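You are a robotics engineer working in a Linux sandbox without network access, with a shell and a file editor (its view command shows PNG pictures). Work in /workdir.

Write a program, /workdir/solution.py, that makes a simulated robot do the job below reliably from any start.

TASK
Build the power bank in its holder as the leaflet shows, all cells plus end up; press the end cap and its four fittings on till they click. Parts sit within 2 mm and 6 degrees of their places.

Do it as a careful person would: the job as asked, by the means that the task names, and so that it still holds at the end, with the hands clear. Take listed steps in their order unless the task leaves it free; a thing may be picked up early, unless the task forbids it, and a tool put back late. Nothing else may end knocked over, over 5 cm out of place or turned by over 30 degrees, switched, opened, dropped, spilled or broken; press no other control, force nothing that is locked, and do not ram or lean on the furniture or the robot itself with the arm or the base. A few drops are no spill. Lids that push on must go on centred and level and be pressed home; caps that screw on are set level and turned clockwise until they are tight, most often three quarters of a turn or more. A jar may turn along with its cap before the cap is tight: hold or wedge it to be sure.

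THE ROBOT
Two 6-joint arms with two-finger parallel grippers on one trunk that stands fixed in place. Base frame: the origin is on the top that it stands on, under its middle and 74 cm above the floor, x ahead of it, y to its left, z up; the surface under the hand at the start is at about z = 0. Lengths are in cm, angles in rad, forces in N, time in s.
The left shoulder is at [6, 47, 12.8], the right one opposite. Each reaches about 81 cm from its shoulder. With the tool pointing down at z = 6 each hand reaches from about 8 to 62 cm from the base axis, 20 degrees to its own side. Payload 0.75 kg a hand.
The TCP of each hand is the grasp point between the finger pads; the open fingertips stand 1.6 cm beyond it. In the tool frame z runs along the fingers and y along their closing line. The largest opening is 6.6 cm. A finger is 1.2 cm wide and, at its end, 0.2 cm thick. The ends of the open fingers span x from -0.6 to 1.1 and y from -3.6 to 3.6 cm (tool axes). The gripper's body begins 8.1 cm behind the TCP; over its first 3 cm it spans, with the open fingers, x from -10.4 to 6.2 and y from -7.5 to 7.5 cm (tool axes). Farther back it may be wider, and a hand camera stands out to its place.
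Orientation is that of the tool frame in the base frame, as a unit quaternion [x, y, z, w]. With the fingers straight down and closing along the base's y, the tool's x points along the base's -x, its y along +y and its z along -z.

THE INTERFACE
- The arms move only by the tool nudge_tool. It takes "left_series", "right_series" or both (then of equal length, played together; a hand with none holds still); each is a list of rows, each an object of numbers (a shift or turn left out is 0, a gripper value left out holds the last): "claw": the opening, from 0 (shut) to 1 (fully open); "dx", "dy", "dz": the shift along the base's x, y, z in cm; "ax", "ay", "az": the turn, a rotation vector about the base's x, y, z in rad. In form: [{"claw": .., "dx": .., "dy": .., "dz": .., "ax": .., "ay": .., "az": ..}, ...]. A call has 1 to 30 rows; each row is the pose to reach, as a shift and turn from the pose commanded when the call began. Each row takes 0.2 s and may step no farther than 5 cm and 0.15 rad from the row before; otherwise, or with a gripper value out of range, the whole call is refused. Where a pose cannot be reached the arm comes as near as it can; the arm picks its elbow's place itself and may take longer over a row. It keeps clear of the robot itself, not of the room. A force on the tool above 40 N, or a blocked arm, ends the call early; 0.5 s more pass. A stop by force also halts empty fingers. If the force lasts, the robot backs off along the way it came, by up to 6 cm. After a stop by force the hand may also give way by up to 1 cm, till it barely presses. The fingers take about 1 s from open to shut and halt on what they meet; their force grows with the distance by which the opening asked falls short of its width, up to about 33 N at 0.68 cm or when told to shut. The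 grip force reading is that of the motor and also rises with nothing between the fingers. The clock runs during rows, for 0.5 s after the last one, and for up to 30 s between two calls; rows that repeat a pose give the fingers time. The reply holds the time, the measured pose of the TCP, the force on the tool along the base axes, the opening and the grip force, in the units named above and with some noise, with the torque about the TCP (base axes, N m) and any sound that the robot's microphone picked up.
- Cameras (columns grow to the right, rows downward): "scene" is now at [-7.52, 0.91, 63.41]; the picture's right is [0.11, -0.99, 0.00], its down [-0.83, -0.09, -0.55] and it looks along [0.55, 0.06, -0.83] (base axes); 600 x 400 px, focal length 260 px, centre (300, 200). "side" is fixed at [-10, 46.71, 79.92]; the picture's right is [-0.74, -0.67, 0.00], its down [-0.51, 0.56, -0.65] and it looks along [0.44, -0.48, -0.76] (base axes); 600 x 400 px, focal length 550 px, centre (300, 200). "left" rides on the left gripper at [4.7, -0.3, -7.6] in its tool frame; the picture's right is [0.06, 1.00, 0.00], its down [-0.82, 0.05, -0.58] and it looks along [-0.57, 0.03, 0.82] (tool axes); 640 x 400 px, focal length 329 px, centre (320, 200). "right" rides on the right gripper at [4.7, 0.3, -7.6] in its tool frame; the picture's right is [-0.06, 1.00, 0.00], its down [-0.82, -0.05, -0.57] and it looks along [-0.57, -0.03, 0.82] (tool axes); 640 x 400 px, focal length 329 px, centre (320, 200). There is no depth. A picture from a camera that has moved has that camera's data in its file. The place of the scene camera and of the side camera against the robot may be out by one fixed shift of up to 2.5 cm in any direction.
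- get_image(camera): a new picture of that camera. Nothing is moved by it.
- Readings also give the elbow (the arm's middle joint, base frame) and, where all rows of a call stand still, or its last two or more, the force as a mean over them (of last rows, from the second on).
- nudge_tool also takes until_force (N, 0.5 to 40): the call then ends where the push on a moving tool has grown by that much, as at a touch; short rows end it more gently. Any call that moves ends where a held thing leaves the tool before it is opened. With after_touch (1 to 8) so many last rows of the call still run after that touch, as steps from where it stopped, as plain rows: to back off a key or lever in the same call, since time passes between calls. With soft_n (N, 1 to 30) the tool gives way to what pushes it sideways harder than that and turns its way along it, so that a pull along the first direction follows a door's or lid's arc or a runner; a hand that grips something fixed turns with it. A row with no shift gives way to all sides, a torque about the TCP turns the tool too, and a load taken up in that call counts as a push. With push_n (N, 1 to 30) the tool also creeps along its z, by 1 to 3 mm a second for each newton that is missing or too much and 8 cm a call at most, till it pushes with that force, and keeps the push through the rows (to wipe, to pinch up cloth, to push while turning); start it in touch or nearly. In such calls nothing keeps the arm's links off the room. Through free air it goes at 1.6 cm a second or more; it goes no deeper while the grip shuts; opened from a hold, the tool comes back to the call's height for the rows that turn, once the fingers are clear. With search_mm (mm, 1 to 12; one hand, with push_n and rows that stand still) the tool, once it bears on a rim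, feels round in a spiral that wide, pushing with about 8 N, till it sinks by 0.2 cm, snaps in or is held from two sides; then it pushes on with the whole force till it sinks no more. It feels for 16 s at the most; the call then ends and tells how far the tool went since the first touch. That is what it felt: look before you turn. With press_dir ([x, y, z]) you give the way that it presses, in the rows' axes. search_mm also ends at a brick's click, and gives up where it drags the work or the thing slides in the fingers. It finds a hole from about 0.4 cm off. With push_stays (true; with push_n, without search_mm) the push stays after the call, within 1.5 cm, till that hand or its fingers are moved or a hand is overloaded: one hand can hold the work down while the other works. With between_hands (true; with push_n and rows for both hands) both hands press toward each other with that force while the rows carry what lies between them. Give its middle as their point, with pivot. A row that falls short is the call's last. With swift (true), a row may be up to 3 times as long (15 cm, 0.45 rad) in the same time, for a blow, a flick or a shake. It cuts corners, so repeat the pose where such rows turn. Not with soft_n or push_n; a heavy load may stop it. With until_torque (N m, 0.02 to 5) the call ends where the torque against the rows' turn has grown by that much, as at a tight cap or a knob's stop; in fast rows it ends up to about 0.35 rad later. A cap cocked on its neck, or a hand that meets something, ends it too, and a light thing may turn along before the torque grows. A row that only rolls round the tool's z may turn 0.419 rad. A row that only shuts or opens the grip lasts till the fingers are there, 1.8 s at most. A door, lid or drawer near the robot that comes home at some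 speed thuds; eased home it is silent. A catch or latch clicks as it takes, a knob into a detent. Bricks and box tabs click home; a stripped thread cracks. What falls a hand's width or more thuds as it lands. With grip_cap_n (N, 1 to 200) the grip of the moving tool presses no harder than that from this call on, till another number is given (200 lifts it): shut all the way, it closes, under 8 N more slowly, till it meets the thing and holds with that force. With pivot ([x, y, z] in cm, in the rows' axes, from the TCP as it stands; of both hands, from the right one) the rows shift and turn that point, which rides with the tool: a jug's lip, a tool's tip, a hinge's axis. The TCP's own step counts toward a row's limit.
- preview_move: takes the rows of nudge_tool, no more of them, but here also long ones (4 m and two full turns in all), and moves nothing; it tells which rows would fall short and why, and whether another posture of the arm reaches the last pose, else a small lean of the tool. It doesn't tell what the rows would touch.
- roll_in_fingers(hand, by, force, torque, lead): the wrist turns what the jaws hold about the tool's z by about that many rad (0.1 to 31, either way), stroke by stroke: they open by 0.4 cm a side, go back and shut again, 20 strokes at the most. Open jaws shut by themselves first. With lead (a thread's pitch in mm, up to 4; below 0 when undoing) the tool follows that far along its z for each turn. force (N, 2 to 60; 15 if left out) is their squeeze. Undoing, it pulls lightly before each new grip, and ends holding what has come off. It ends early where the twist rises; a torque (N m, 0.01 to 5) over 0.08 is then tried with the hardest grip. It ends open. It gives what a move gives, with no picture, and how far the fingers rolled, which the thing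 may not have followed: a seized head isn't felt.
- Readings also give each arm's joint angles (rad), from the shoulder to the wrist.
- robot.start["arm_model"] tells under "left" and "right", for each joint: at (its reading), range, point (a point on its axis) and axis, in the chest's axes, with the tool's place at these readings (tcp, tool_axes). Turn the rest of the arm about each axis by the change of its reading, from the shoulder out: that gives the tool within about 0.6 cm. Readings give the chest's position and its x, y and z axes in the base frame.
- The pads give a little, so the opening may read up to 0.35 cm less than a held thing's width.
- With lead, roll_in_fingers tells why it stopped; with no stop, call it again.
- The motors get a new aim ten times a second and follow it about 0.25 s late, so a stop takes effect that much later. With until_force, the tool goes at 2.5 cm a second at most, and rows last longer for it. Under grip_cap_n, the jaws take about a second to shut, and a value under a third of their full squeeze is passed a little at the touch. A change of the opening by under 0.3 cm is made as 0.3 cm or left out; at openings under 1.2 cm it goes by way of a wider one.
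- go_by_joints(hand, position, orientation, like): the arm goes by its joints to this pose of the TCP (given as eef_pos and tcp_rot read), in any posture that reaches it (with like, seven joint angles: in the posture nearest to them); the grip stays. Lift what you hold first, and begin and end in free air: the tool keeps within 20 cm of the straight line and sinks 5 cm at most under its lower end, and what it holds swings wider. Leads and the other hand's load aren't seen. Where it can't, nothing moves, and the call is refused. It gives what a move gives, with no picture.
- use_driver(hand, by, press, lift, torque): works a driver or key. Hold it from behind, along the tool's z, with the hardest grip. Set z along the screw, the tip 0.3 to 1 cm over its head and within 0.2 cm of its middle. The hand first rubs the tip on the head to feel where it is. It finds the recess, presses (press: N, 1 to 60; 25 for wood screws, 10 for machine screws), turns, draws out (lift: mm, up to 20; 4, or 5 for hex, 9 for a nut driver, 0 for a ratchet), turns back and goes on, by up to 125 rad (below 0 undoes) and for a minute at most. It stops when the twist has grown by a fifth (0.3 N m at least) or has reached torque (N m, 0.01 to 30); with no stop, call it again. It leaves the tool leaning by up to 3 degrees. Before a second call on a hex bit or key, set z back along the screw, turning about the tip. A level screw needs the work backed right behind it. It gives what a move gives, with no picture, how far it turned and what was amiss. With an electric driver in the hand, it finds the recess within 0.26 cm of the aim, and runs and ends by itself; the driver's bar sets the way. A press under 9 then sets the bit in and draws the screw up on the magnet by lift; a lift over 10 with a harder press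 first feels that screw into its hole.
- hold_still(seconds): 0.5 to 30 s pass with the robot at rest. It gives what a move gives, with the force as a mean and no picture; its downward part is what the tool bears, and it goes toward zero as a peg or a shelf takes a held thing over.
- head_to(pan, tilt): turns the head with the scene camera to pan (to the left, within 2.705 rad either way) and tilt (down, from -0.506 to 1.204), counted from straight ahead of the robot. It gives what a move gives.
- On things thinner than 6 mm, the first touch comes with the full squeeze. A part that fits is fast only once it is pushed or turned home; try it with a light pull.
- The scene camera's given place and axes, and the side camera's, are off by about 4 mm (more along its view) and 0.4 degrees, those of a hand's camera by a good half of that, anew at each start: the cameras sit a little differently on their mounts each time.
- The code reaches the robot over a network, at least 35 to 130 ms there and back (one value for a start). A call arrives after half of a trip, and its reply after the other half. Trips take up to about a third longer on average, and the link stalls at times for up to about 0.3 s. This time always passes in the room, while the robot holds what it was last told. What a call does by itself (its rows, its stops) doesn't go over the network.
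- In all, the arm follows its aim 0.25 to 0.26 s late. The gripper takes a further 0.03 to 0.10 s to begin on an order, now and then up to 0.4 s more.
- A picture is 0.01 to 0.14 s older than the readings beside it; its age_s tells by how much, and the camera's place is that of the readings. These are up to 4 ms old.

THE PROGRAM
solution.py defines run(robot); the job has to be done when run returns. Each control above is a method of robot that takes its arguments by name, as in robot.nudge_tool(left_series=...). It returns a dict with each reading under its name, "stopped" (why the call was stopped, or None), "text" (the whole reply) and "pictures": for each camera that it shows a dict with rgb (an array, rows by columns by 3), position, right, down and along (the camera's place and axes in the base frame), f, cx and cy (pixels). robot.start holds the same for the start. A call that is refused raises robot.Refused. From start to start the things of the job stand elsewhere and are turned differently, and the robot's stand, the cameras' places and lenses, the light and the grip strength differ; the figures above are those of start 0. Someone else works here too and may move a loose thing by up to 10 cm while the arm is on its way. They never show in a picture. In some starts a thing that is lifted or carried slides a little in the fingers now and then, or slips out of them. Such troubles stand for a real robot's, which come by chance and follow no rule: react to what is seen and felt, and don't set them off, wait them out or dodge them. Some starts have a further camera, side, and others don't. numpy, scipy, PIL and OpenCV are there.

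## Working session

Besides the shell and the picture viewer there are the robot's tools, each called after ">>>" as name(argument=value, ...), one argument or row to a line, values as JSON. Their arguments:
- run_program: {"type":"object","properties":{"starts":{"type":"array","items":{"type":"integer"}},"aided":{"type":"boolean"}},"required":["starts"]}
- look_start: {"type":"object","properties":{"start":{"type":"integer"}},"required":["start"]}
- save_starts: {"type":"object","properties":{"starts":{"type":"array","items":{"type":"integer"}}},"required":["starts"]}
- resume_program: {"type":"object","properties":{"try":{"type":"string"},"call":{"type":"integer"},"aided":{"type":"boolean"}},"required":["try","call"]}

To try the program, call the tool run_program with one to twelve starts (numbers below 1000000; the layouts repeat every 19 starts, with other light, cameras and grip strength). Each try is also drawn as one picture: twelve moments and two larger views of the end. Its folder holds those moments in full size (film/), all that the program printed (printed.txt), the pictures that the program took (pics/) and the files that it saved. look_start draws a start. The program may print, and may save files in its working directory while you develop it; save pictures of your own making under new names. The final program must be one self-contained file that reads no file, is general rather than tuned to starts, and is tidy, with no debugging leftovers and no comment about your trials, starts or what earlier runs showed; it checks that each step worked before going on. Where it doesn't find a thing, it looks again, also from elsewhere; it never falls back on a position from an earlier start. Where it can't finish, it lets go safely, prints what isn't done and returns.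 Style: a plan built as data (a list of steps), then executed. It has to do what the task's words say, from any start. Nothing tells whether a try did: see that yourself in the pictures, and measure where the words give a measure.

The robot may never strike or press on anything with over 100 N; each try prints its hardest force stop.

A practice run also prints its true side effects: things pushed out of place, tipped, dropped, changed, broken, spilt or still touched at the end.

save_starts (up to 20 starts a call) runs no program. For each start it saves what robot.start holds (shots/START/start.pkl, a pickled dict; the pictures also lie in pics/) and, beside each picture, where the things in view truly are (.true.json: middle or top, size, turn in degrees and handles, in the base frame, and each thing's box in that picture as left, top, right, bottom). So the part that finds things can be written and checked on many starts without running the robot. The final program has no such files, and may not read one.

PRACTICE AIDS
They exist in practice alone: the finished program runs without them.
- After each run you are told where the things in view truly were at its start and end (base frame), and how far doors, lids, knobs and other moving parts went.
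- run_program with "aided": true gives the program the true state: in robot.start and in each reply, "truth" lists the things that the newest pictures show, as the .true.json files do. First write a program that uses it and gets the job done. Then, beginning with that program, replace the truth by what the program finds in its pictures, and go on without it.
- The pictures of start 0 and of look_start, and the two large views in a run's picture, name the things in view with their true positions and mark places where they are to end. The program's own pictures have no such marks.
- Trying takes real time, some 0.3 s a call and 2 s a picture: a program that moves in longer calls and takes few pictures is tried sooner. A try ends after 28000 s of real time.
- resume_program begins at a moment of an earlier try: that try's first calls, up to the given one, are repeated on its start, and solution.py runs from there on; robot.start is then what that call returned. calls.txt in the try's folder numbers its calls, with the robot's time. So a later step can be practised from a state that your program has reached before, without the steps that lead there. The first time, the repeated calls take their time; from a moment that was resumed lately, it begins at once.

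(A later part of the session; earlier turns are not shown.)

```bash
cd /workdir && cat src/10_geom.py src/20_solid.py src/30_parts.py
```

```text
from dataclasses import dataclass
from itertools import product

import numpy as np
import cv2
from scipy.linalg import block_diag
from scipy.ndimage import gaussian_filter1d
from scipy.optimize import least_squares
from scipy.spatial.transform import Rotation

# ---------------------------------------------------------------- geometry
# Lengths are in cm.  A pose is a 4 x 4 matrix.

EX, EY, EZ = np.eye(3)
DEG = np.pi / 180


def unit(v):
    v = np.asarray(v, float)
    return v / np.maximum(np.linalg.norm(v, axis=-1, keepdims=True), 1e-12)


def wrap(angle, period=2 * np.pi):
    return (angle + period / 2) % period - period / 2


def pose(t=(0, 0, 0), rot=None):
    T = np.eye(4)
    T[:3, 3] = t
    if rot is not None:
        T[:3, :3] = rot
    return T


def shift(x=0.0, y=0.0, z=0.0):
    return pose((x, y, z))


def turn(vector):
    return cv2.Rodrigues(np.asarray(vector, float))[0]


def turn_vector(rot):
    axis = np.array([rot[2, 1] - rot[1, 2], rot[0, 2] - rot[2, 0], rot[1, 0] - rot[0, 1]]) / 2
    sine, cosine = np.linalg.norm(axis), (np.trace(rot) - 1) / 2
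    if cosine < -0.9:
        return Rotation.from_matrix(rot).as_rotvec()
    return axis * (np.arctan2(sine, cosine) / max(sine, 1e-12))


def spin(axis, angle):
    return pose(rot=turn(np.asarray(axis) * angle))


def flat(x, y, z, yaw=0.0):
    return shift(x, y, z) @ spin(EZ, yaw)


def inv(T):
    return pose(-T[:3, :3].T @ T[:3, 3], T[:3, :3].T)


def apply(T, points):
    return np.asarray(points, float) @ T[:3, :3].T + T[:3, 3]


def step6(v):
    """The pose of a shift and a rotation vector."""
    return pose(v[:3], turn(v[3:]))


def log6(T):
    return np.r_[T[:3, 3], turn_vector(T[:3, :3])]


def tidy(T):
    return step6(log6(T))


def gap6(A, B):
    """Shift and rotation vector, in base axes, that take pose A to pose B."""
    return np.r_[B[:3, 3] - A[:3, 3], turn_vector(B[:3, :3] @ A[:3, :3].T)]


def moved(T, v):
    """Pose T after a shift and a turn about its own origin, both in base axes."""
    return pose(T[:3, 3] + v[:3], turn(v[3:]) @ T[:3, :3])


def raised(T, height):
    return shift(z=height) @ T


def tool_pose(point, heading, lean=0.0):
    """The tool with its camera looking toward `heading`, and its fingers leaning that way by `lean`."""
    return pose(point) @ spin(EZ, heading) @ spin(EY, np.pi - lean)


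def yaw_of(T):
    return np.arctan2(T[1, 0], T[0, 0])


def level(T):
    return flat(*T[:3, 3], yaw_of(T))


def tilt_of(T):
    return np.arccos(np.clip(T[2, 2], -1, 1))


# ---------------------------------------------------------------- shapes

COLOUR = dict(
    wood=(.70, .57, .40), teal=(.12, .58, .63), steel=(.27, .27, .29), base=(.20, .20, .21),
    bore=(.03, .03, .03), brass=(.72, .57, .25), white=(.85, .85, .85), grey=(.45, .45, .45),
    purple=(.45, .30, .68), orange=(.85, .47, .17), green=(.13, .38, .22), blue=(.12, .28, .60),
    red=(.75, .15, .13), yellow=(.85, .75, .27), black=(.10, .10, .10), brown=(.45, .30, .20),
    tin=(.55, .55, .55), gold=(.62, .52, .25), navy=(.06, .12, .30))


def paint(name, light=1.0):
    """Red, green and blue of a colour in that light, and its number."""
    return (*(light * c for c in COLOUR[name]), list(COLOUR).index(name))


def disc(r, x=0.0, y=0.0, n=24):
    a = np.arange(n) * 2 * np.pi / n
    return np.c_[np.cos(a), np.sin(a)] * r / np.cos(np.pi / n) ** (2 / 3) + (x, y)


def rect(w, h, x=0.0, y=0.0, r=0.0):
    quarters = []
    for k, (sx, sy) in enumerate(((1, 1), (-1, 1), (-1, -1), (1, -1))):
        a = (k + np.linspace(0, 1, 5 if r else 1)) * np.pi / 2
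        quarters.append(np.c_[np.cos(a), np.sin(a)] * r + (sx * (w / 2 - r) + x, sy * (h / 2 - r) + y))
    return np.vstack(quarters)


class Slab:
    """An outline with holes, drawn out from z0 to z1.  `edges` tells which of its edges are fitted:
    t(op), b(ottom), v(ertical), h(ole tops), f(eet of holes).  A rounded slab shows only its outline."""

    def __init__(self, outline, z0, z1, colour, holes=(), side=None, wall=None, edges='tbvhf', rounded=False):
        rings = [np.asarray(outline, float)] + [h[::-1] for h in holes]
        self.a = np.vstack(rings)
        self.e = np.vstack([np.roll(r, -1, 0) - r for r in rings])
        self.before = np.vstack([r - np.roll(r, 1, 0) for r in rings])
        self.in_hole = np.arange(len(self.a)) >= len(rings[0])
        self.z0, self.z1, self.edges = z0, z1, edges
        self.lo, self.hi = np.r_[self.a.min(0), z0], np.r_[self.a.max(0), z1]
        light = (0.85, 0.85, 0.85) if rounded else (1.0, 0.6, 0.48)
        self.paint = np.array([paint(c or colour, lit) for c, lit in zip((colour, side, wall), light)])

    def cast(self, o, d):
        """For rays from o along d: the indices of those that hit, their range and their colour."""
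        with np.errstate(divide='ignore', invalid='ignore'):
            t0, t1 = (self.lo - o) / d, (self.hi - o) / d
            leave = np.maximum(t0, t1).min(1)
            rays = np.flatnonzero((np.minimum(t0, t1).max(1) <= leave) & (leave > 0))
            if not len(rays):
                return rays, rays, np.zeros((0, 4))
            d = d[rays]
            w = self.a - o[:2]
            det = d[:, :1] * self.e[:, 1] - d[:, 1:2] * self.e[:, 0]
            t = (w[:, 0] * self.e[:, 1] - w[:, 1] * self.e[:, 0]) / det
            s = (w[:, 0] * d[:, 1:2] - w[:, 1] * d[:, :1]) / det
            crosses = (s >= 0) & (s < 1)
            z = o[2] + t * d[:, 2:]
            walls = np.where(crosses & (t > 0) & (z >= self.z0) & (z <= self.z1), t, np.inf)
            nearest = walls.argmin(1)
            reach, face = walls.min(1), 1 + self.in_hole[nearest]
            lid = ((self.z1 if o[2] > self.z1 else self.z0) - o[2]) / d[:, 2]
            on_lid = ((crosses & (t > lid[:, None])).sum(1) % 2 == 1) & (lid > 0) & (lid < reach)
        reach, face = np.where(on_lid, lid, reach), np.where(on_lid, 0, face)
        hit = np.isfinite(reach)
        return rays[hit], reach[hit], self.paint[face[hit]]

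    def samples(self, eye, pitch):
        """Points along the edges that may show from the eye, with their directions."""
        length = np.linalg.norm(self.e, axis=1)
        along = np.arange(pitch / 2, length.sum(), pitch)
        k = np.searchsorted(np.cumsum(length), along)
        part = (along - np.cumsum(length)[k]) / length[k] + 1
        xy, way = self.a[k] + self.e[k] * part[:, None], np.c_[unit(self.e[k]), np.zeros(len(k))]
        points, ways = [np.zeros((0, 3))], [np.zeros((0, 3))]
        for key, z, hole in (('t', self.z1, False), ('b', self.z0, False),
                             ('h', self.z1, True), ('f', self.z0, True)):
            if key in self.edges:
                pick = self.in_hole[k] == hole
                points.append(np.c_[xy[pick], np.full(pick.sum(), z)])
                ways.append(way[pick])
        if 'v' in self.edges:
            to_eye = eye[:2] - self.a
            faces = [e[:, 1] * to_eye[:, 0] - e[:, 0] * to_eye[:, 1] > 0 for e in (self.e, self.before)]
            z = np.arange(self.z0 + min(pitch, self.z1 - self.z0) / 2, self.z1, pitch)
            for corner in self.a[(faces[0] != faces[1]) & ~self.in_hole]:
                points.append(np.c_[np.tile(corner, (len(z), 1)), z])
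                ways.append(np.tile(EZ, (len(z), 1)))
        return np.vstack(points), np.vstack(ways)


class Body:
    """A shape at a pose."""

    def __init__(self, slabs, T):
        self.slabs, self.T = slabs, T

    @property
    def pos(self):
        return self.T[:3, 3]

    def cast(self, origin, dirs, reach, colour):
        """Updates range and colour of those rays that meet this body first."""
        o, d = apply(inv(self.T), origin), dirs @ self.T[:3, :3]
        for slab in self.slabs:
            rays, t, paint = slab.cast(o, d)
            first = t < reach[rays]
            reach[rays[first]], colour[rays[first]] = t[first], paint[first]

# ---------------------------------------------------------------- the parts (x is the long axis, z = 0 the foot)

CORNERS = ((1, 1), (1, -1), (-1, 1), (-1, -1))
BORES = (np.arange(6) - 2.5) * 2.058
PORTS, WINDOW, BUTTON, LENS = (-4.41, -2.0), 0.8, 3.3, 5.0


def decal(outline, z, colour, edges='t'):
    return Slab(outline, z - 0.01, z + 0.002, colour, edges=edges)


def corner_pieces(x, y, inner, thick, length, *rest, **more):
    """An L-shaped piece in each corner of the rectangle (+-x, +-y)."""
    ell = np.array([(x, inner), (x, y), (x - length, y), (x - length, y - thick[1]),
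                    (x - thick[0], y - thick[1]), (x - thick[0], inner)])
    return [Slab((ell * (sx, sy))[::sx * sy], *rest, **more) for sx, sy in CORNERS]


def knob(colour, stem):
    return [Slab(disc(0.59), 0.51, 1.04, colour, rounded=True), Slab(disc(stem, n=12), 0, 0.51, colour, rounded=True)]


@dataclass(eq=False)
class Kind:
    """`turns`: in how many turns about z it looks the same (0: in all).  `tip`: how low the fingertips grip it."""
    name: str
    size: tuple
    slabs: list
    turns: int = 2
    tip: float = 0.0
    leans: tuple = (0, 6, 12)

    @property
    def corners(self):
        return np.vstack([np.c_[s.a, np.full(len(s.a), z)][~s.in_hole] for s in self.slabs for z in (s.z0, s.z1)])

    def resting(self, rot):
        """Its pose when it lies on the ground turned like this, with its middle over the origin."""
        return pose((*-apply(rot, (0, 0, self.size[2] / 2))[:2], -apply(rot, self.corners)[:, 2].min())) @ rot


MAT = Kind('mat', (68, 28, 0.3), [Slab(rect(68, 28, r=1.0), 0, 0.3, 'teal', edges='tb')])
RACK = Kind('rack', (12.4, 9.2, 1.5), [
    Slab(rect(12.4, 9.2), 0, 1.5, 'white', [disc(1.0, x, y) for x in (-4.2, 0, 4.2) for y in (-2.7, 2.7)], edges='tbv')])
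HOLDER = Kind('holder', (17, 8, 0.8), [
    Slab(rect(17, 8, r=0.57), 0, 0.77, 'steel'),
    *corner_pieces(7.408, 2.293, 0.17, (0.72, 0.72), 2.119, 0.77, 2.0, 'brass')])
BASE = Kind('base', (14.8, 3.6, 2.39), [
    Slab(rect(13.1, 2.9, r=0.45), 0, 1.2, 'base', edges=''),
    Slab(rect(12.638, 2.417, r=0.3), 1.2, 2.39, 'base', [disc(0.939, x) for x in BORES], wall='bore', edges='h')])
CELL = Kind('cell', (1.82, 1.82, 6.5), [
    Slab(disc(0.91), 0.06, 6.44, 'purple', rounded=True), Slab(disc(0.665), 6.44, 6.5, 'white', edges='t')],
    turns=0, tip=4.7, leans=(10, 18, 26, 0))
SPACER = Kind('spacer', (12.63, 2.44, 1.36), [
    Slab(rect(12.63, 2.44, r=0.25), 0, 0.72, 'orange', [rect(12.0, 1.9)], edges='bv'),
    Slab(rect(12.63, 2.44, r=0.25), 0.72, 0.82, 'orange', [disc(0.41, x) for x in BORES], edges='thf'),
    *corner_pieces(6.228, 1.181, 0.4, (0.3, 0.15), 0.9, 0.82, 1.36, 'orange', edges='t'),
    *[Slab(rect(1.5, 0.35, 5.1 * sx, 0.85 * sy), 0.82, 1.1, 'orange', edges='') for sx, sy in CORNERS]],
    tip=0.2, leans=(6, 12, 0, 18))
STRIP = Kind('contact strip', (11.22, 1.11, 0.28), [
    Slab(rect(11.22, 1.11), 0, 0.23, 'brown'), Slab(rect(11.0, 0.8), 0.23, 0.29, 'tin', edges=''),
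    *[decal(disc(0.19, x, n=12), 0.29, 'gold') for x in BORES]], turns=1, tip=-0.06)
BOARD = Kind('board', (11.83, 2.02, 0.8), [
    Slab(rect(11.83, 2.02, r=0.12), 0, 0.16, 'green', edges='tb'),
    *[Slab(rect(1.45, 0.725, x), 0.16, 0.805, 'tin', side='green', edges='t') for x in (-4.425, -2.013)],
    Slab(rect(2.257, 1.464, WINDOW), 0.16, 0.395, 'black', [rect(2.1, 1.3, WINDOW)]),
    Slab(rect(0.615, 0.615, 3.313), 0.16, 0.495, 'tin', side='green', edges='t'),
    Slab(disc(0.205, 5.05, n=12), 0.16, 0.745, 'white')], turns=1, tip=-0.15)
GAUGE = Kind('gauge', (2.02, 1.22, 0.6), [
    Slab(rect(2.02, 1.22), 0, 0.6, 'white'), decal(rect(1.805, 0.995), 0.6, 'base')], turns=1, tip=0.33)
SLEEVE = Kind('sleeve', (13.16, 2.89, 7.1), [
    Slab(rect(13.16, 2.89, r=0.47), 0, 7.1, 'blue', [rect(12.815, 2.545, r=0.3)], wall='navy', edges='tbvh')],
    tip=5.0, leans=(10, 18, 26, 0))
CAP = Kind('end cap', (13.16, 2.93, 1.0), [
    Slab(rect(13.16, 2.93, r=0.52), 0.155, 1.0, 'white', edges='tbv'), Slab(rect(12.6, 2.4), 0, 0.155, 'grey', edges=''),
    *[decal(rect(1.27, 0.565, x), 1.0, 'base') for x in PORTS], decal(rect(2.18, 1.275, 0.81), 1.0, 'black'),
    decal(disc(0.347, BUTTON, n=16), 1.0, 'base'), decal(disc(0.395, LENS, n=16), 1.0, 'base')],
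    turns=1, tip=0.3, leans=(6, 12, 0, 18))
RED = Kind('red button', (1.2, 1.2, 1.15), knob('red', 0.3), turns=0, tip=0.65)
YELLOW = Kind('yellow lens', (1.2, 1.2, 1.15), knob('yellow', 0.35), turns=0, tip=0.65)
COVER = Kind('port cover', (1.68, 0.99, 1.05), [
    Slab(rect(1.68, 0.98, r=0.12), 0.56, 1.01, 'black', rounded=True),
    Slab(rect(1.18, 0.5), 0, 0.56, 'black', rounded=True)], tip=0.65)


class Thing(Body):
    """One part of a kind, where it was last seen."""

    def __init__(self, kind, T):
        super().__init__(kind.slabs, T)
        self.kind, self.built = kind, False

    @property
    def middle(self):
        return apply(self.T, (0, 0, self.kind.size[2] / 2))

    def outline(self):
        """Points all over its box."""
        x, y, z = (np.linspace(-s / 2, s / 2, int(s / 1.5) + 2) for s in self.kind.size)
        grid = np.stack(np.meshgrid(x, y, z + self.kind.size[2] / 2), -1).reshape(-1, 3)
        return grid * (1, 1, 1) if self.kind.turns else grid * (0.8, 0.8, 1)

    def distance(self, points):
        half = np.array(self.kind.size) / 2
        p = np.abs(apply(inv(self.T), points) - (0, 0, half[2]))
        if self.kind.turns:
            out = p - half
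        else:
            out = np.c_[np.hypot(p[:, 0], p[:, 1]) - half[0], p[:, 2] - half[2]]
        return np.linalg.norm(np.maximum(out, 0), axis=1) + np.minimum(out.max(1), 0)
```

>>> resume_program(
  try="023_start18",
  call=860,
)

```text
start 18: the program ran to its end; ended at 1393 s after 479 calls; force stops 0; side effects: none; picture: runs/024_start18/film.png
truly, at the start (base frame, cm): purple cell middle [22.5, 20.5, 3.6], turned -54.0 degrees; purple cell middle [12.7, 14.3, 3.3], turned 128.0 degrees; purple cell middle [17.1, -0.3, 3.3], turned 57.0 degrees; purple cell middle [47.6, 32.0, 3.6], turned -130.0 degrees; purple cell middle [32.0, 16.0, 3.9], turned -90.0 degrees; purple cell middle [32.0, 11.8, 3.9], turned -90.0 degrees; orange cell spacer middle [41.3, 29.6, 1.0], turned 81.0 degrees; contact strip middle [45.8, 23.5, 1.1], turned -92.0 degrees; green charge board middle [39.8, 7.5, 1.4], turned -88.0 degrees; charge gauge middle [45.8, 7.5, 1.3], turned -90.0 degrees; blue aluminium sleeve middle [49.0, -9.7, 3.8], turned 90.0 degrees; white end cap middle [37.8, -21.5, 1.5], turned -90.0 degrees; rubber port cover middle [20.9, -10.8, 0.6], turned -94.0 degrees; rubber port cover middle [22.1, 3.2, 0.9], turned -94.0 degrees; red power button middle [15.9, 6.9, 0.6], turned 95.0 degrees; power bank base middle [30.3, -1.5, 2.3], turned -90.0 degrees
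truly, at the end (base frame, cm): purple cell middle [30.3, 1.6, 4.7], turned -60.0 degrees; purple cell middle [30.4, 3.6, 4.7], turned 120.0 degrees; purple cell middle [30.4, -6.6, 4.7], turned 62.0 degrees; purple cell middle [30.4, -4.6, 4.7], turned 178.0 degrees; purple cell middle [30.4, -2.5, 4.7], turned -119.0 degrees; purple cell middle [30.4, -0.5, 4.7], turned -118.0 degrees; orange cell spacer middle [30.4, -1.5, 8.0], turned 90.0 degrees; green charge board middle [30.3, -1.5, 8.9], turned -90.0 degrees; blue aluminium sleeve middle [30.3, -1.5, 6.0], turned 90.0 degrees; white end cap middle [30.4, -1.5, 9.9], turned -91.0 degrees; rubber port cover middle [30.4, 2.9, 10.5], turned -90.0 degrees; rubber port cover middle [30.4, 0.5, 10.5], turned -90.0 degrees; red power button middle [30.3, -4.8, 10.5], turned 89.0 degrees; yellow torch lens middle [30.3, -6.5, 10.5], turned -128.0 degrees; power bank base middle [30.4, -1.5, 2.3], turned -90.0 degrees; steel bank holder middle [30.4, -1.5, 1.3], turned -90.0 degrees
```

```bash
cd /workdir && cat src/40_fit.py src/45_hand.py
```

```text
# ---------------------------------------------------------------- fitting shapes to pictures

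class View:
    """A picture with the pose T of its camera; `hand` holds the fingers that stand in it."""

    def __init__(self, picture, T=None, hand=None):
        self.rgb = np.asarray(picture['rgb'], np.float32) / 255
        self.f = picture['f']
        self.centre = np.array([picture['cx'], picture['cy']]) - 0.5
        self.size = np.array(self.rgb.shape[1::-1])
        axes = np.array([picture[k] for k in ('right', 'down', 'along')], float).T
        self.read = pose(picture['position'], Rotation.from_matrix(axes).as_matrix())
        self.T = self.read.copy() if T is None else T
        self.hand = hand

    @property
    def pos(self):
        return self.T[:3, 3]

    def project(self, points):
        p = apply(inv(self.T), points)
        return p[..., :2] / np.maximum(p[..., 2:], 0.5) * self.f + self.centre

    def rays(self, uv):
        uv = np.asarray(uv, float)
        return np.concatenate([(uv - self.centre) / self.f, np.ones(uv.shape[:-1] + (1,))], -1) @ self.T[:3, :3].T

    def on_level(self, uv, z):
        d = self.rays(uv)
        return self.pos + d * ((z - self.pos[2]) / np.minimum(d[..., 2:], -1e-3))

    def inside(self, uv, margin=0):
        return ((uv >= margin) & (uv <= self.size - 1 - margin)).all(-1)

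    def sample(self, uv, image=None):
        uv = np.asarray(uv, np.float32)
        return cv2.remap(self.rgb if image is None else image, uv[..., 0], uv[..., 1], cv2.INTER_LINEAR,
                         borderMode=cv2.BORDER_REPLICATE)

    def look(self, uv, scene):
        """Depth and colour that the scene should show at these pixels."""
        d = self.rays(uv)
        reach = -self.pos[2] / np.minimum(d[:, 2], -1e-3)
        colour = np.tile(paint('wood'), (len(d), 1))
        for body in scene:
            body.cast(self.pos, d, reach, colour)
        if self.hand is not None:
            self.hand.cast(uv, reach, colour)
        return reach, colour


class Edges:
    """The edge points of a body that show in a view, each with the change of colour to expect across it."""

    def __init__(self, view, body, scene, spacing=4.0):
        self.view, self.body = view, body
        eye = apply(inv(body.T), view.pos)
        found = []
        for slab in body.slabs:
            near = np.linalg.norm(np.clip(eye, slab.lo, slab.hi) - eye)
            found.append(slab.samples(eye, spacing * max(near, 6) / view.f))
        self.p, self.way = (np.vstack(part) for part in zip(*found))
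        uv, normal, depth = self.project()
        self.keep(view.inside(uv, 4) & (depth > 2))
        uv, normal, depth = self.project()
        n = len(uv)
        probes = np.vstack([uv + normal * s for s in (-0.4, 0.4, -2.0, 2.0)])
        reach, colour = view.look(probes, scene if body in scene else [body, *scene])
        reach, colour = reach.reshape(4, n), colour.reshape(4, n, 4)
        shading, colour = colour[0, :, 3] == colour[1, :, 3], colour[..., :3]
        slack = 0.04 + 2.5 * depth / view.f
        slack = slack + 0.25 * np.abs(self.way[:, 2])
        shows = (reach[:2].min(0) > depth - slack) & (np.abs(reach[:2] - depth).min(0) < slack) & (reach.min(0) > depth - 1.5)
        change, wide = colour[1] - colour[0], colour[3] - colour[2]
        alone = np.linalg.norm(change - wide, axis=1) < 0.4 * np.linalg.norm(change, axis=1)
        grey = change.mean(1, keepdims=True)
        hue = [c / (c.mean(1, keepdims=True) + 0.08) for c in colour[:2]]
        tinted = np.linalg.norm(np.diff(hue[1] - hue[0], axis=1), axis=1)[:, None] > 0.3
        self.tint = unit(np.where(tinted, change - 0.7 * grey, change))
        self.contrast = np.abs((change * self.tint).sum(1))
        self.trust = np.where(alone, 1.0, 0.25) * np.where(tinted[:, 0] | (np.abs(grey[:, 0]) > 0.3), 1.0, 0.6)
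        self.trust[shading] *= 0.25
        free = ~view.hand.at(view.hand.near, uv) if view.hand is not None else True
        self.keep(shows & free & (self.contrast > 0.05))

    def __len__(self):
        return len(self.p)

    def keep(self, which):
        for key in ('p', 'way', 'tint', 'contrast', 'trust'):
            if hasattr(self, key):
                setattr(self, key, getattr(self, key)[which])

    def project(self):
        to_view = inv(self.view.T) @ self.body.T
        p, way = apply(to_view, self.p), self.way @ to_view[:3, :3].T
        depth = np.maximum(p[:, 2:], 0.5)
        along = unit(way[:, :2] - p[:, :2] * way[:, 2:] / depth)
        return p[:, :2] / depth * self.view.f + self.view.centre, along[:, ::-1] * (1, -1), p[:, 2]

    def slopes(self, span):
        """Offsets across each edge point, and how strongly the picture changes there as expected."""
        uv, normal, _ = self.project()
        s = np.arange(-span - 2, span + 2.1, 0.5)
        line = uv[:, None] + normal[:, None] * s[:, None]
        aside = normal[:, None, ::-1] * (1, -1)
        profile = sum(self.view.sample(line + aside * k) for k in (-1.2, 0, 1.2)) / 3
        slope = gaussian_filter1d(np.einsum('nsc,nc->ns', profile, self.tint), 1.2, axis=1, order=1) * 2
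        level = gaussian_filter1d(profile.mean(2), 3.0, axis=1)
        return s, slope, slope / (0.012 + 0.05 * level + 0.06 * self.contrast[:, None])

    def measure(self, span):
        """Finds each point's edge in the picture: where it lies, and how sure that is."""
        uv, normal, _ = self.project()
        s, slope, strength = self.slopes(span)
        mid, left, right = slope[:, 1:-1], slope[:, :-2], slope[:, 2:]
        strength, s = strength[:, 1:-1], s[1:-1]
        score = np.where((mid > left) & (mid >= right) & (strength > 0.12),
                         np.minimum(np.abs(strength), 2.0) ** 0.7 * np.exp(-(s / span) ** 2), 0)
        row, best = np.arange(len(uv)), score.argmax(1)
        l, m, r = left[row, best], mid[row, best], right[row, best]
        offset = s[best] + np.clip(0.25 * (r - l) / np.maximum(2 * m - l - r, 1e-9), -0.25, 0.25)
        self.seen, self.normal = uv + normal * offset[:, None], normal
        self.sure = np.where(score[row, best] > 0, np.minimum(strength[row, best], 1.0), 0)

    def misfit(self):
        """The pixel errors, and their derivatives by a motion of the body in the camera's frame."""
        p = apply(inv(self.view.T) @ self.body.T, self.p)
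        xy = p[:, :2] / p[:, 2:]
        error = ((xy * self.view.f + self.view.centre - self.seen) * self.normal).sum(1)
        by_shift = np.c_[self.normal, -(xy * self.normal).sum(1)] * self.view.f / p[:, 2:]
        return error, np.c_[by_shift, np.cross(p, by_shift)]

    def agreement(self):
        """The share of the expected edges that the picture shows where they should be."""
        if not len(self):
            return 0.0
        self.measure(2.0)
        good = (np.abs(self.misfit()[0]) < 1.0) * np.minimum(self.sure * 3, 1)
        return float((good * self.trust).sum() / self.trust.sum())


def adjoint(T):
    """Carries a small motion (shift, turn) from the frame T into the frame that T is given in."""
    R, t = T[:3, :3], T[:3, 3]
    return np.block([[R, np.cross(t, R, axisb=0, axisc=0)], [np.zeros((3, 3)), R]])


def spread(cm, deg):
    """The covariance of a pose that is unsure by these shifts and turns."""
    return np.diag(np.maximum(np.r_[np.broadcast_to(cm, 3), np.broadcast_to(deg, 3) * DEG], 1e-4) ** 2)


class Free:
    """An unknown motion of some views and bodies together, about the frame `about`, with its covariance."""

    def __init__(self, members, about, cov):
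        self.members, self.about, self.cov = members, about.copy(), cov
        self.weight, self.x = np.linalg.inv(cov), np.zeros(6)

    def advance(self, dx):
        motion = self.about @ step6(dx) @ inv(self.about)
        self.about = self.about @ step6(dx)
        self.x = self.x + dx
        for member in self.members:
            member.T = tidy(motion @ member.T)


def solve(edges, frees, scale):
    """One robust Gauss-Newton step."""
    H = block_diag(*[f.weight for f in frees])
    g = H @ np.concatenate([f.x for f in frees])
    for e in edges:
        error, by_motion = e.misfit()
        J = np.hstack([by_motion @ adjoint(inv(e.view.T) @ f.about) * ((e.body in f.members) - (e.view in f.members))
                       for f in frees])
        w = e.sure * e.trust / (1 + (error / scale) ** 2) ** 2 / max(scale, 1.0) ** 2
        H += J.T @ (J * w[:, None])
        g += J.T @ (w * error)
    covariance = np.linalg.inv(H)
    dx = -covariance @ g
    for k, f in enumerate(frees):
        own = slice(6 * k, 6 * k + 6)
        f.advance(dx[own])
        f.cov = covariance[own, own]


def refine(pairs, frees, scene, spans=(6, 4, 2.5, 2)):
    """Moves the unknowns until each (view, body) pair lines up.  Returns the pairs' edges."""
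    edges = []
    for k, span in enumerate(spans):
        if k % 2 == 0:
            edges = [Edges(view, body, scene) for view, body in pairs]
        used = [e for e in edges if len(e)]
        for _ in range(2):
            for e in used:
                e.measure(span)
            for _ in range(2):
                solve(used, frees, span * 0.45)
    return edges


def best_slide(edges, reach):
    """The shift in the picture, up to `reach` pixels, at which these edges of one view match best."""
    view = edges[0].view
    uv, normal, _ = (np.concatenate(part) for part in zip(*[e.project() for e in edges]))
    tint, contrast, trust = (np.concatenate([getattr(e, key) for e in edges]) for key in ('tint', 'contrast', 'trust'))
    some = np.arange(len(uv))[::len(uv) // 400 + 1]
    soft = cv2.GaussianBlur(view.rgb, (0, 0), 1.2)
    steps = np.arange(-reach, reach + 0.1, 1.5)
    slides = np.stack(np.meshgrid(steps, steps), -1).reshape(-1, 2)
    at = uv[some, None] + slides
    across = normal[some, None] * 1.5
    change = np.einsum('nsc,nc->ns', view.sample(at + across, soft) - view.sample(at - across, soft), tint[some])
    score = trust[some] @ np.clip(change / (0.03 + 0.35 * contrast[some, None]), -0.3, 1) / trust[some].sum()
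    best = (score * (1 - 0.12 * (slides ** 2).sum(1) / reach ** 2)).argmax()
    return slides[best], score[best]



def rate_poses(edges, poses, blur):
    """How well the picture matches these edges with their body at each of many poses."""
    view, some = edges.view, slice(None, None, len(edges) // 120 + 1)
    to_view = (inv(view.T) @ poses).astype(np.float32)
    p, way = (np.asarray(v[some], np.float32) @ to_view[:, :3, :3].transpose(0, 2, 1) for v in (edges.p, edges.way))
    p += to_view[:, None, :3, 3]
    xy = p[..., :2] / np.maximum(p[..., 2:], 0.5)
    across = unit(way[..., :2] - xy * way[..., 2:])[..., ::-1] * (1, -1) * blur * 1.25
    uv, soft = xy * view.f + view.centre, cv2.GaussianBlur(view.rgb, (0, 0), blur)
    change = np.einsum('snc,nc->sn', view.sample(uv + across, soft) - view.sample(uv - across, soft), edges.tint[some])
    score = np.clip(change / (0.03 + 0.35 * edges.contrast[some]), -0.3, 1) * view.inside(uv)
    return score @ edges.trust[some] / edges.trust[some].sum()


def motions(about, *ranges):
    """All motions about a frame that combine the given shifts along, and turns about, its axes."""
    grid = np.stack(np.meshgrid(*ranges, indexing='ij'), -1).reshape(-1, 6)
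    steps = np.tile(np.eye(4), (len(grid), 1, 1))
    steps[:, :3, :3], steps[:, :3, 3] = Rotation.from_rotvec(grid[:, 3:]).as_matrix(), grid[:, :3]
    return about @ steps @ inv(about)


def best_few(edges, poses, blur, count):
    """The best of the poses that clearly differ from each other."""
    score, found = rate_poses(edges, poses, blur), []
    marks = np.c_[edges.p[::len(edges) // 8 + 1], np.ones(len(edges))[::len(edges) // 8 + 1]]
    places = (poses @ marks.T)[:, :3]
    pixel = np.linalg.norm(places[0].mean(1) - edges.view.pos) / edges.view.f
    while len(found) < count and score.max() > 0:
        best = score.argmax()
        found.append(poses[best])
        score[np.abs(places - places[best]).max((1, 2)) < 4 * blur * pixel] = 0
    return found
class Fingers:
    """The outline of both fingers in their own camera's picture.  `mount` is the camera's pose in the tool frame."""

    RIM = np.array([(1.82, 2.59, -3.5), (0.94, 0.0, 1.46), (-0.11, 0.0, 1.46), (-1.88, 0.49, -3.5)])
    ROOT = np.array([(-1.88, 9.0, -3.5), (1.0, 9.0, -3.5)])
    KNUCKLE = np.array([(2.35, 1.0, -4.0), (2.35, 9.0, -4.0), (0.0, 9.0, -5.0), (0.0, 1.0, -5.0)])

    def __init__(self, view, mount, width):
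        self.view, self.width = view, width
        self.mask = np.zeros(view.rgb.shape[:2], np.uint8)
        for side in (-1, 1):
            for outline in (np.vstack([self.RIM, self.ROOT]), self.KNUCKLE):
                cv2.fillPoly(self.mask, [np.round(self.pixels(outline, side, mount) * 16).astype(np.int32)], 1, shift=4)
        self.near = cv2.dilate(self.mask, np.ones((9, 9), np.uint8))

    def pixels(self, points, side, mount):
        p = apply(inv(mount), (points + (0, self.width / 2, 0)) * (1, side, 1))
        return p[:, :2] / p[:, 2:] * self.view.f + self.view.centre

    @staticmethod
    def at(mask, uv):
        return mask[np.clip(np.round(uv[:, 1]).astype(int), 0, mask.shape[0] - 1),
                    np.clip(np.round(uv[:, 0]).astype(int), 0, mask.shape[1] - 1)] > 0

    def cast(self, uv, reach, colour):
        hidden = self.at(self.mask, uv)
        reach[hidden], colour[hidden] = 1.0, paint('black')

    def rims(self, mount):
        """For the three edges at the end of each finger: where it starts, where it ends, and its outward normal."""
        for side in (-1, 1):
            uv = self.pixels(self.RIM, side, mount)
            for a, b in ((uv[1], uv[1] + (uv[0] - uv[1]) * 0.4), (uv[1], uv[2]), (uv[2], uv[2] + (uv[3] - uv[2]) * 0.6)):
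                normal = unit((b - a)[::-1] * (1, -1))
                yield a, b, normal * np.sign(normal @ (a - uv.mean(0)))

    def measure(self, mount, span):
        """Finds those edges in the picture."""
        s, self.seen = np.arange(-span, span, 0.1), []
        for a, b, normal in self.rims(mount):
            points = a + np.linspace(0.2, 0.8, 5)[:, None] * (b - a)
            line = points[:, None] + normal * s[:, None]
            level = sum(self.view.sample(line + normal[::-1] * (k, -k)) for k in range(-2, 3)).mean(2) / 5
            slope = gaussian_filter1d(level, 7, axis=1, order=1) * 10
            self.seen.append((points + normal * s[slope.argmax(1), None])[slope.max(1) > 0.03])

    def misfit(self, mount):
        return np.concatenate([(seen - a) @ normal for (a, _, normal), seen in zip(self.rims(mount), self.seen)])
```

```bash
cd /workdir && cat src/50_arm.py src/55_space.py src/60_bench.py
```

```text
# ---------------------------------------------------------------- the arms

class Trouble(Exception):
    """A step went wrong."""


class Chain:
    """The kinematics of one arm, with the errors of its joint readings."""

    JOINTS = [0, 1, 3, 4, 5, 6]
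    UNSURE = np.r_[[2.5 * DEG] * 6, [0.6 * DEG] * 4, [0.5] * 3, [0.4 * DEG] * 3]

    def __init__(self, model, chest):
        self.at, self.range, points, axes = (np.array(model[key], float)[self.JOINTS]
                                             for key in ('at', 'range', 'point', 'axis'))
        self.points, self.axes = apply(chest, points), unit(axes) @ chest[:3, :3].T
        self.home = chest @ pose(model['tcp'], Rotation.from_matrix(np.array(model['tool_axes']).T).as_matrix())
        self.shoulder = self.points[1]
        self.errors = np.zeros(len(self.UNSURE))

    def nominal(self, q):
        """The tool's pose, its Jacobian and the places of the joints, if the readings were true."""
        R, t, axes, points = np.eye(3), np.zeros(3), [], []
        for axis, point, angle in zip(self.axes, self.points, q - self.at):
            axes.append(R @ axis)
            points.append(R @ point + t)
            R = R @ turn(axis * angle)
            t = points[-1] - R @ point
        T, axes, points = pose(t, R) @ self.home, np.array(axes), np.array(points)
        return T, np.vstack([np.cross(axes, T[:3, 3] - points).T, axes.T]), points

    def bent(self, q, errors=None):
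        """The same with the errors: offsets of the joints, their sag under gravity and a shift of the whole arm."""
        errors = self.errors if errors is None else errors
        T, J, _ = self.nominal(q)
        lever = (J[2] - 12 * np.cross(J[3:].T, T[:3, 2])[:, 2]) / 50
        T, J, points = self.nominal(q + errors[:6] + np.r_[0, errors[6:10], 0] * lever)
        return step6(errors[10:]) @ T, J, points

    def tool(self, q):
        return self.bent(q)[0]

    def solve(self, T, q, model=None):
        """The joints near q that bring the tool to T, or None."""
        for _ in range(20):
            now, J, _ = (model or self.bent)(q)
            dq = np.linalg.solve(J + 1e-9 * np.eye(6), gap6(now, T))
            size = np.abs(dq).max()
            q = q + dq * min(1.0, 0.5 / max(size, 1e-9))
            if size < 2e-5:
                return q
        return None

    def posture(self, T):
        """The joints for T with the elbow up and the wrist bent down, or None if a joint would be near its end."""
        wrist = T[:3, 3] - 20 * T[:3, 2] - self.shoulder
        if np.linalg.norm(wrist) > 59.0:
            return None
        q = self.at.copy()
        before = self.points[4] - self.shoulder
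        q[0] = wrap(q[0] + (np.arctan2(wrist[1], wrist[0]) - np.arctan2(before[1], before[0])) * self.axes[0, 2])
        q[1:5] = 0.4, 1.1, 0.0, 1.5
        now, J, _ = self.nominal(q)
        spun = now[:3, :3].T @ T[:3, :3]
        q[5] += np.arctan2(spun[1, 0] - spun[0, 1], spun[0, 0] + spun[1, 1]) * np.sign(J[3:, 5] @ now[:3, 2])
        q = self.solve(T, q)
        if q is None:
            return None
        q[5] = wrap(q[5])
        return q if self.usable(q, 0.08) else None

    def usable(self, q, margin):
        inside = (q > self.range[:, 0] + margin).all() and (q < self.range[:, 1] - margin).all()
        return inside and q[2] > 0.45 + margin and q[4] > 0.2 + margin and abs(q[3]) < 1.8 - margin


class Arm:
    """Moves one arm.  Friction keeps each joint behind its aim, so the aim is set that far ahead (`slack`)."""

    BAND = np.array([2.2, 14.0, 6.0, 3.5, 7.0, 3.5]) * 1e-3
    GIVE = np.array([0, 5.0, 5.0, 0, 20.0, 0]) * 1e-5  # rad for each N cm

    def __init__(self, robot, side):
        self.robot, self.side = robot, side
        start = robot.start
        chest = pose(start['chest position'], Rotation.from_matrix(np.array(start['chest axes']).T).as_matrix())
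        self.chain = Chain(start['arm_model'][side], chest)
        self.slack = np.zeros(6)
        self.held = self.grip = self.settled = None
        self.clicked = False
        self.take(start)
        self.full = self.width
        self.mount = inv(self.read) @ View(start['pictures'][side]).T

    def take(self, reply):
        self.reply = reply
        self.read = pose(reply[self.side + '_eef_pos'], Rotation.from_quat(reply[self.side + '_tcp_rot']).as_matrix())
        q = np.array(reply[self.side + '_joint angles'])[Chain.JOINTS]
        exact = self.chain.solve(self.read, q, self.chain.nominal)
        self.q = q if exact is None else exact
        self.width = reply[self.side + '_width']
        if self.held:
            self.held.T = self.T @ self.grip

    @property
    def T(self):
        return self.chain.tool(self.q)

    def view(self):
        view = View(self.robot.get_image(camera=self.side)['pictures'][self.side], self.T @ self.mount)
        view.hand = Fingers(view, self.mount, self.width)
        return view

    def send(self, rows, width=None, **how):
        """Runs rows of shifts and turns; tells whether they ran to their end."""
        series = [dict(zip(('dx', 'dy', 'dz', 'ax', 'ay', 'az'), map(float, row))) for row in rows]
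        if width is not None:
            series = [dict(row, claw=float(np.clip(width / self.full, 0, 1))) for row in series]
        self.take(self.robot.nudge_tool(**{self.side + '_series': series}, **how))
        self.clicked |= any(sound in str(self.reply.get('heard')) for sound in ('snap', 'click'))
        if self.reply['stopped']:
            self.slack = np.zeros(6)
        return not self.reply['stopped']

    def jaws(self, width):
        return self.send(np.zeros((2, 6)), width)

    def relax(self):
        """Takes the slack out of the aim, so that the arm does not creep on."""
        row, self.slack = -self.chain.nominal(self.q)[1] @ self.slack, np.zeros(6)
        self.send([row])

    def press(self):
        """Leans straight down, 3 N harder each time, till it clicks; then eases off."""
        J = self.chain.nominal(self.q)[1]
        row, count = -3 * J @ (J[2] * self.GIVE), 0
        while count < 16 and not self.clicked and self.reply[self.side + '_force'][2] < 34:
            if not self.send([row]):
                return
            count += 1
        if count:
            self.send(np.linspace(0, -count * row, 5)[1:])

    def follow(self, path, width=None, rest=0):
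        """Runs through a list of joint angles, and rests for some rows at its end."""
        path = list(path) + [path[-1]] * rest
        for first in range(0, len(path), 28):
            origin, before, rows = self.chain.tool(self.q + self.slack), path[first - 1] if first else self.q, []
            last = np.zeros(6)
            for q in path[first:first + 28]:
                self.slack = np.where(np.abs(q - before) > 3e-4, np.sign(q - before) * self.BAND, self.slack)
                step = gap6(origin, self.chain.tool(q + self.slack)) - last
                last = last + step / max(1.0, np.linalg.norm(step[:3]) / 4.8, np.linalg.norm(step[3:]) / 0.14)
                rows.append(last)
                before = q
            if not self.send(rows, width):
                return False
        return True

    def error(self, T, point):
        """The shift of a point in the tool's frame, and the turn, that are missing to pose T."""
        return gap6(self.T @ pose(point), T @ pose(point))

    def creep(self, want, **how):
        """A short shift and turn of the tool.  The arm ignores tiny turns, so a turn starts with a wiggle."""
        turning, roll = want[3:].any(), self.T[:3, 2]
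        used, J = np.repeat([1, turning], 3), self.chain.nominal(self.q)[1]
        n = int(np.ceil(max(np.linalg.norm(want[:3]) / 0.5, np.linalg.norm(want[3:]) / 0.05, 0.5)))
        shares, wiggle = np.arange(1, n + 1)[:, None] / n, np.zeros((n + turning, 6))
        if turning:
            shares = np.vstack([shares[:1] / 2, shares])
            wiggle[:-1, 3:] = roll * 0.02
        step = want.copy()
        for _ in range(25):
            rows, slack = shares * step + wiggle, self.slack
            aims = np.linalg.solve(J, rows.T).T
            for change in np.diff(aims, axis=0, prepend=0):
                slack = np.clip(slack + change, -self.BAND, self.BAND)
            step += (want - J @ (aims[-1] - slack + self.slack)) * used
        before = self.q
        if not self.send(rows, **how):
            return False
        went = self.q - before
        self.slack = np.where((np.abs(went) > 4e-3) & (not turning), np.sign(went) * self.BAND, slack)
        return True

    def steer(self, T, point, turning=False, gain=1.0):
        """One short step down that brings a point in the tool's frame to where it is at pose T."""
        want = self.error(T, point) * np.r_[gain, gain, 1, [turning] * 3]
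        want[2] = min(want[2], -0.05)
        want[:3] -= np.cross(want[3:], self.T[:3, :3] @ point)
        if not self.creep(want):
            raise Trouble('the hand met something')
        return self.error(T, point)

    def line(self, T, cm=1.0, q=None):
        """The joint angles along the straight way to T, as far as the arm reaches."""
        path = [self.q if q is None else q]
        start = self.chain.tool(path[0])
        gap = gap6(start, T)
        n = int(np.ceil(max(np.linalg.norm(gap[:3]) / cm, np.linalg.norm(gap[3:]) / 0.07, 0.5)))
        for k in range(1, n + 1):
            q = self.chain.solve(moved(start, gap * k / n), path[-1])
            if q is None or not self.chain.usable(q, 0.02):
                break
            path.append(q)
        return path[1:] or path

    def arc(self, start, goal):
        """The joint angles between two postures, all joints in step, easing in and out."""
        speeds = np.array([self.chain.nominal(q)[1] @ (goal - start) for q in np.linspace(start, goal, 5)])
        n = max(np.linalg.norm(speeds[:, :3], axis=1).max() / 3.0, np.linalg.norm(speeds[:, 3:], axis=1).max() / 0.1)
        steps = np.r_[0.5, np.ones(int(n)), 0.5]
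        return [start + (goal - start) * part for part in np.cumsum(steps) / steps.sum()]
# ---------------------------------------------------------------- keeping clear

def lattice(xs, ys, zs, radius):
    points = np.stack(np.meshgrid(xs, ys, zs), -1).reshape(-1, 3)
    return np.c_[points, np.full(len(points), radius)]


def finger_balls():
    balls = []
    for z in (1.4, 0.8, 0.1, -0.7, -1.6, -2.5, -3.5, -5.0, -6.5):
        part = min((1.46 - z) / 5, 1.2)
        balls.append(lattice(np.linspace(-0.11 - 1.8 * part, 0.94 + 0.9 * part, 3), (0.5 * part + 0.1, 2.6 * part + 0.2), [z],
                             0.1 + 0.35 * part))
    return np.vstack(balls)


FINGER = finger_balls()
PALM = np.vstack([lattice((-2, 0, 2), np.linspace(-6.8, 6.8, 9), [-8.8], 1.4),
                  lattice((3.5, 5.3), (-1, 1), [-8.2], 1.6), lattice((-9.6, -7, -4.5), (-1.5, 1.5), (-11.3, -13.5), 1.6),
                  lattice([0], [0], (-12, -15, -18, -21), 4.5)])
POLE = [Thing(Kind('pole', (9.4, 9.4, 7), [], turns=0), np.eye(4)),
        Thing(Kind('pole', (6.4, 6.4, 70), [], turns=0), spin(EY, -5 * DEG))]


def room(arm, q, width, obstacles, load=None, table=True):
    """How far the arm in posture q, with the points `load` in its tool frame, stays from the table and the obstacles."""
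    T, _, joints = arm.chain.bent(q)
    finger = FINGER + (0, width / 2, 0, 0)
    balls = np.vstack([finger, finger * (1, -1, 1, 1), PALM] + ([] if load is None else [np.c_[load, load[:, 0] * 0]]))
    points = np.vstack([apply(T, balls[:, :3]), np.linspace(joints[2], joints[4], 7)])
    radii = np.r_[balls[:, 3], np.full(7, 4.0)]
    least = (points[:, 2] - radii).min() if table else 5.0
    for thing in obstacles:
        near = np.linalg.norm(points - thing.middle, axis=1) - radii < np.linalg.norm(thing.kind.size) / 2 + least
        if near.any():
            least = min(least, (thing.distance(points[near]) - radii[near]).min())
    return least


def lifted(arm, q, height):
    """Posture q with the arm swung up at the shoulder till the tool is that high."""
    q = q.copy()
    while arm.chain.tool(q)[2, 3] < height and q[1] > -1.0:
        q += (0, -0.02, 0, 0, 0.02 * (q[4] < 2.05), 0)
    return q


def route(arm, goal, width, obstacles):
    """The lowest of some ways to the posture `goal` that keeps clear, or None."""
    load = apply(arm.grip, arm.held.outline()) if arm.held else None
    ends = [room(arm, q, width, obstacles, load) for q in (arm.q, goal)]
    for margin, plumb in ((1.5, 0), (1.5, 3), (0.7, 0), (0.7, 3), (0.7, 7), (0.2, 7)):
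        up, down = ([q] + (arm.line(raised(arm.chain.tool(q), plumb), q=q) if plumb else []) for q in (arm.q, goal))
        for height, drawn_in in ((0, 0), (11, 0), (14, 0), (18, 0), (23, 0), (18, 0.4), (25, 0.4), (25, -0.4)):
            vias = [lifted(arm, q, height) for q in (up[-1], down[-1])]
            if drawn_in:
                vias.insert(1, lifted(arm, sum(vias) / 2 + np.array([0, -0.7, 1, 0, -0.3, 0]) * drawn_in, height))
            path = list(up)
            for q in vias + down[-1:]:
                if np.abs(q - path[-1]).max() > 1e-6:
                    path += arm.arc(path[-1], q)
            path = path[1:] + down[-2::-1] or [goal]
            tips = np.array([arm.chain.tool(q)[:3, 3] for q in [arm.q] + path])
            away = [np.linalg.norm((tips[1:] - tip) * (1, 1, not plumb), axis=1) for tip in tips[[0, -1]]]
            needed = np.minimum(margin, np.minimum(*[end - 0.15 + 0.1 * margin * far for end, far in zip(ends, away)]))
            if all(arm.chain.usable(q, 0) and room(arm, q, width, obstacles, load) >= need for q, need in zip(path, needed)):
                return path
    return None
# ---------------------------------------------------------------- the bench: what is where, and how the arms get there

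def facing(rot, point, seen_at):
    """The tool's pose, turned as `rot`, that has the point at these tool coordinates."""
    return pose(point - rot[:3, :3] @ seen_at, rot[:3, :3])


class Bench:
    def __init__(self, robot):
        self.robot = robot
        self.arms = [Arm(robot, side) for side in ('left', 'right')]
        self.things = list(POLE)

    def all(self, kind):
        return [thing for thing in self.things if thing.kind is kind]

    def one(self, kind):
        return self.all(kind)[0]

    def others(self, *these):
        return [thing for thing in self.things if thing not in these]

    # -- moving

    def fits(self, arm, T, width, *ignored, load=None):
        """The room that the arm has at pose T; less than none if it is out of reach."""
        q = arm.chain.posture(T)
        return -9.0 if q is None else room(arm, q, width, self.others(arm.held, *ignored), load)

    def viewpoint(self, arm, T, point, seen_at):
        """A free pose, turned much as T, that has the point near these tool coordinates; None if there is none."""
        outward = np.cross(unit((point - arm.chain.shoulder) * (1, 1, 0)), EZ)
        for farther in (0, 2, 4, 7):
            for lean in (0, 8, 16, -8, 25):
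                look = facing(spin(outward, lean * DEG) @ T, point, np.add(seen_at, (-0.5 * farther, 0, farther)))
                if self.fits(arm, look, arm.full) > 1.0:
                    return look
        return None

    def look_at(self, arm, T, point, seen_at):
        """A picture of the point, taken with the hand open."""
        look = self.viewpoint(arm, T, point, seen_at)
        if look is None:
            raise Trouble('the %s hand cannot get a view' % arm.side)
        self.travel(arm, look, arm.full)
        return arm.view()

    def travel(self, arm, T, width=None, rest=2):
        for other in self.arms:
            if other is not arm and np.linalg.norm(other.T[:3, 3] - self.home(other)[:3, 3]) > 6:
                self.go(other, self.home(other), other.full, 0)
        self.go(arm, T, width, rest)

    def go(self, arm, T, width, rest):
        goal = arm.chain.posture(T)
        for _ in range(3):
            path = goal is not None and route(arm, goal, max(width or 0, arm.width), self.others(arm.held))
            if not path:
                raise Trouble('the %s arm has no free way' % arm.side)
            if width is not None:
                rest = max(rest, int(abs(width - arm.width) + 1) - len(path))
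            if arm.follow(path, width, rest):
                return
        raise Trouble('the %s arm was stopped: %s' % (arm.side, arm.reply['stopped']))

    @staticmethod
    def home(arm):
        return tool_pose(arm.chain.shoulder * (1, 0.9, 0) + (18, 0, 24), 0)

    # -- measuring

    def locate(self, views, things, cm, deg, slide=0):
        """Fits the things, as one, to the views.  They may be off by these shifts and turns along and about the
        base axes.  Returns how well the views agree with the result."""
        lead, view = things[0], views[-1]
        if slide:
            edges = [e for e in (Edges(view, thing, self.things) for thing in things) if len(e)]
            if not edges:
                return 0.0
            point = apply(edges[0].body.T, edges[0].p.mean(0))
            jump = pose(view.on_level(view.project(point) + best_slide(edges, slide)[0], point[2]) - point)
            for thing in things:
                thing.T = jump @ thing.T
        turns = np.broadcast_to(deg, 3) * (1, 1, lead.kind.turns > 0 or abs(lead.T[2, 2]) < 0.9)
        frees = [Free(things, pose(lead.middle), spread(cm, turns))]
        for v in views:
            apart = np.linalg.norm(gap6(v.T, view.T) * (0.01, 0.01, 0.01, 1, 1, 1))
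            frees.append(Free([v], v.T, spread(0.01 + 0.15 * apart, 0.04 + 0.3 * apart)))
        poses = [v.T for v in views]
        edges = refine([(v, thing) for v in views for thing in things], frees, self.things,
                       (8, 6, 4, 3, 2, 2) if slide else (4, 3, 2, 2))
        count = sum(len(e) for e in edges)
        agreement = sum(e.agreement() * len(e) for e in edges) / count if count > 10 else 0.0
        for v, T in zip(views, poses):
            v.T = T
        return agreement

    def calibrate(self, arm, first):
        """Looks at the holder from several sides and fits the errors of the arm's readings and of its camera's mount."""
        holder, base, chain, mount = self.one(HOLDER), self.one(BASE), arm.chain, arm.mount
        guess = holder.T
        ahead = np.arctan2(*(holder.pos - chain.shoulder)[1::-1])
        inward = np.sign(chain.shoulder[1])
        unsure = np.r_[chain.UNSURE, [0.25] * 3, [0.3 * DEG] * 3, np.array([2, 2, 0.1]) * (1 if first else 1e-4)]
        x, shots = np.zeros(len(unsure)), []

        def unpack(x):
            return x[:16], mount @ step6(x[16:22]), guess @ flat(x[22], x[23], 0, x[24])

        def misfit(x):
            errors, camera, place = unpack(x)
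            found = [weight @ log6(inv(seen) @ inv(place) @ chain.bent(q, errors)[0] @ camera) for q, seen, weight, _ in shots]
            return np.concatenate(found + [shot[3].misfit(camera) * 0.7 for shot in shots[2:]] + [x / unsure])

        for heading, lean, height, width in ((0, 8, 11, 6.6), (50, 0, 10, 6.6), (100, -10, 10, 5.2), (-40, 10, 10, 6.6),
                                             (-85, -10, 10, 4), (0, 35, 10, 6.6), (-25, 20, 15, 2.5), (10, 12, 20, 1)):
            aim = np.array([4.7 - (height + 7.6) * np.tan((21 if width > 4.5 else 14) * DEG), 0, height])
            options = [raised(facing(tool_pose((0, 0, 0), ahead + heading * DEG * inward, (lean + more) * DEG), base.middle, aim), up)
                       for up in (0, 2, 4) for more in (0, 8 if abs(heading) < 90 else -8)]
            T = next((T for T in options if self.fits(arm, T, arm.full) > 1.5), None)
            if T is None:
                continue
            self.travel(arm, T, width, rest=3)
            view = arm.view()
            du, dv = best_slide([Edges(view, thing, self.things) for thing in (holder, base)], 12 if len(shots) > 1 else 50)[0] / view.f
            view.T = view.T @ step6(np.array([0, 0, 0, dv, -du, 0]))
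            free, play = Free([view], view.T, spread(1, 3)), Free([base], base.T, spread((0.03, 0.03, 0), (0, 0, 0.2)))
            edges = refine([(view, holder), (view, base)], [free, play], self.things, (12, 9, 6, 4, 3, 2))
            if edges[0].agreement() < 0.6:
                continue
            weight = np.linalg.inv(np.linalg.cholesky(free.cov + spread(0.008, 0.03)))
            shots.append((arm.q, inv(holder.T) @ view.T, weight, view.hand))
            for shot in shots[2:]:
                shot[3].measure(arm.mount, 9 if len(shots) < 6 else 4)
            x = least_squares(misfit, x, x_scale=unsure, loss='soft_l1', f_scale=1.5, max_nfev=12).x
            chain.errors, arm.mount, holder.T = unpack(x)
            base.T = raised(holder.T, 0.8)
        if len(shots) < 5:
            raise Trouble('the %s hand could not see the holder well enough' % arm.side)
```

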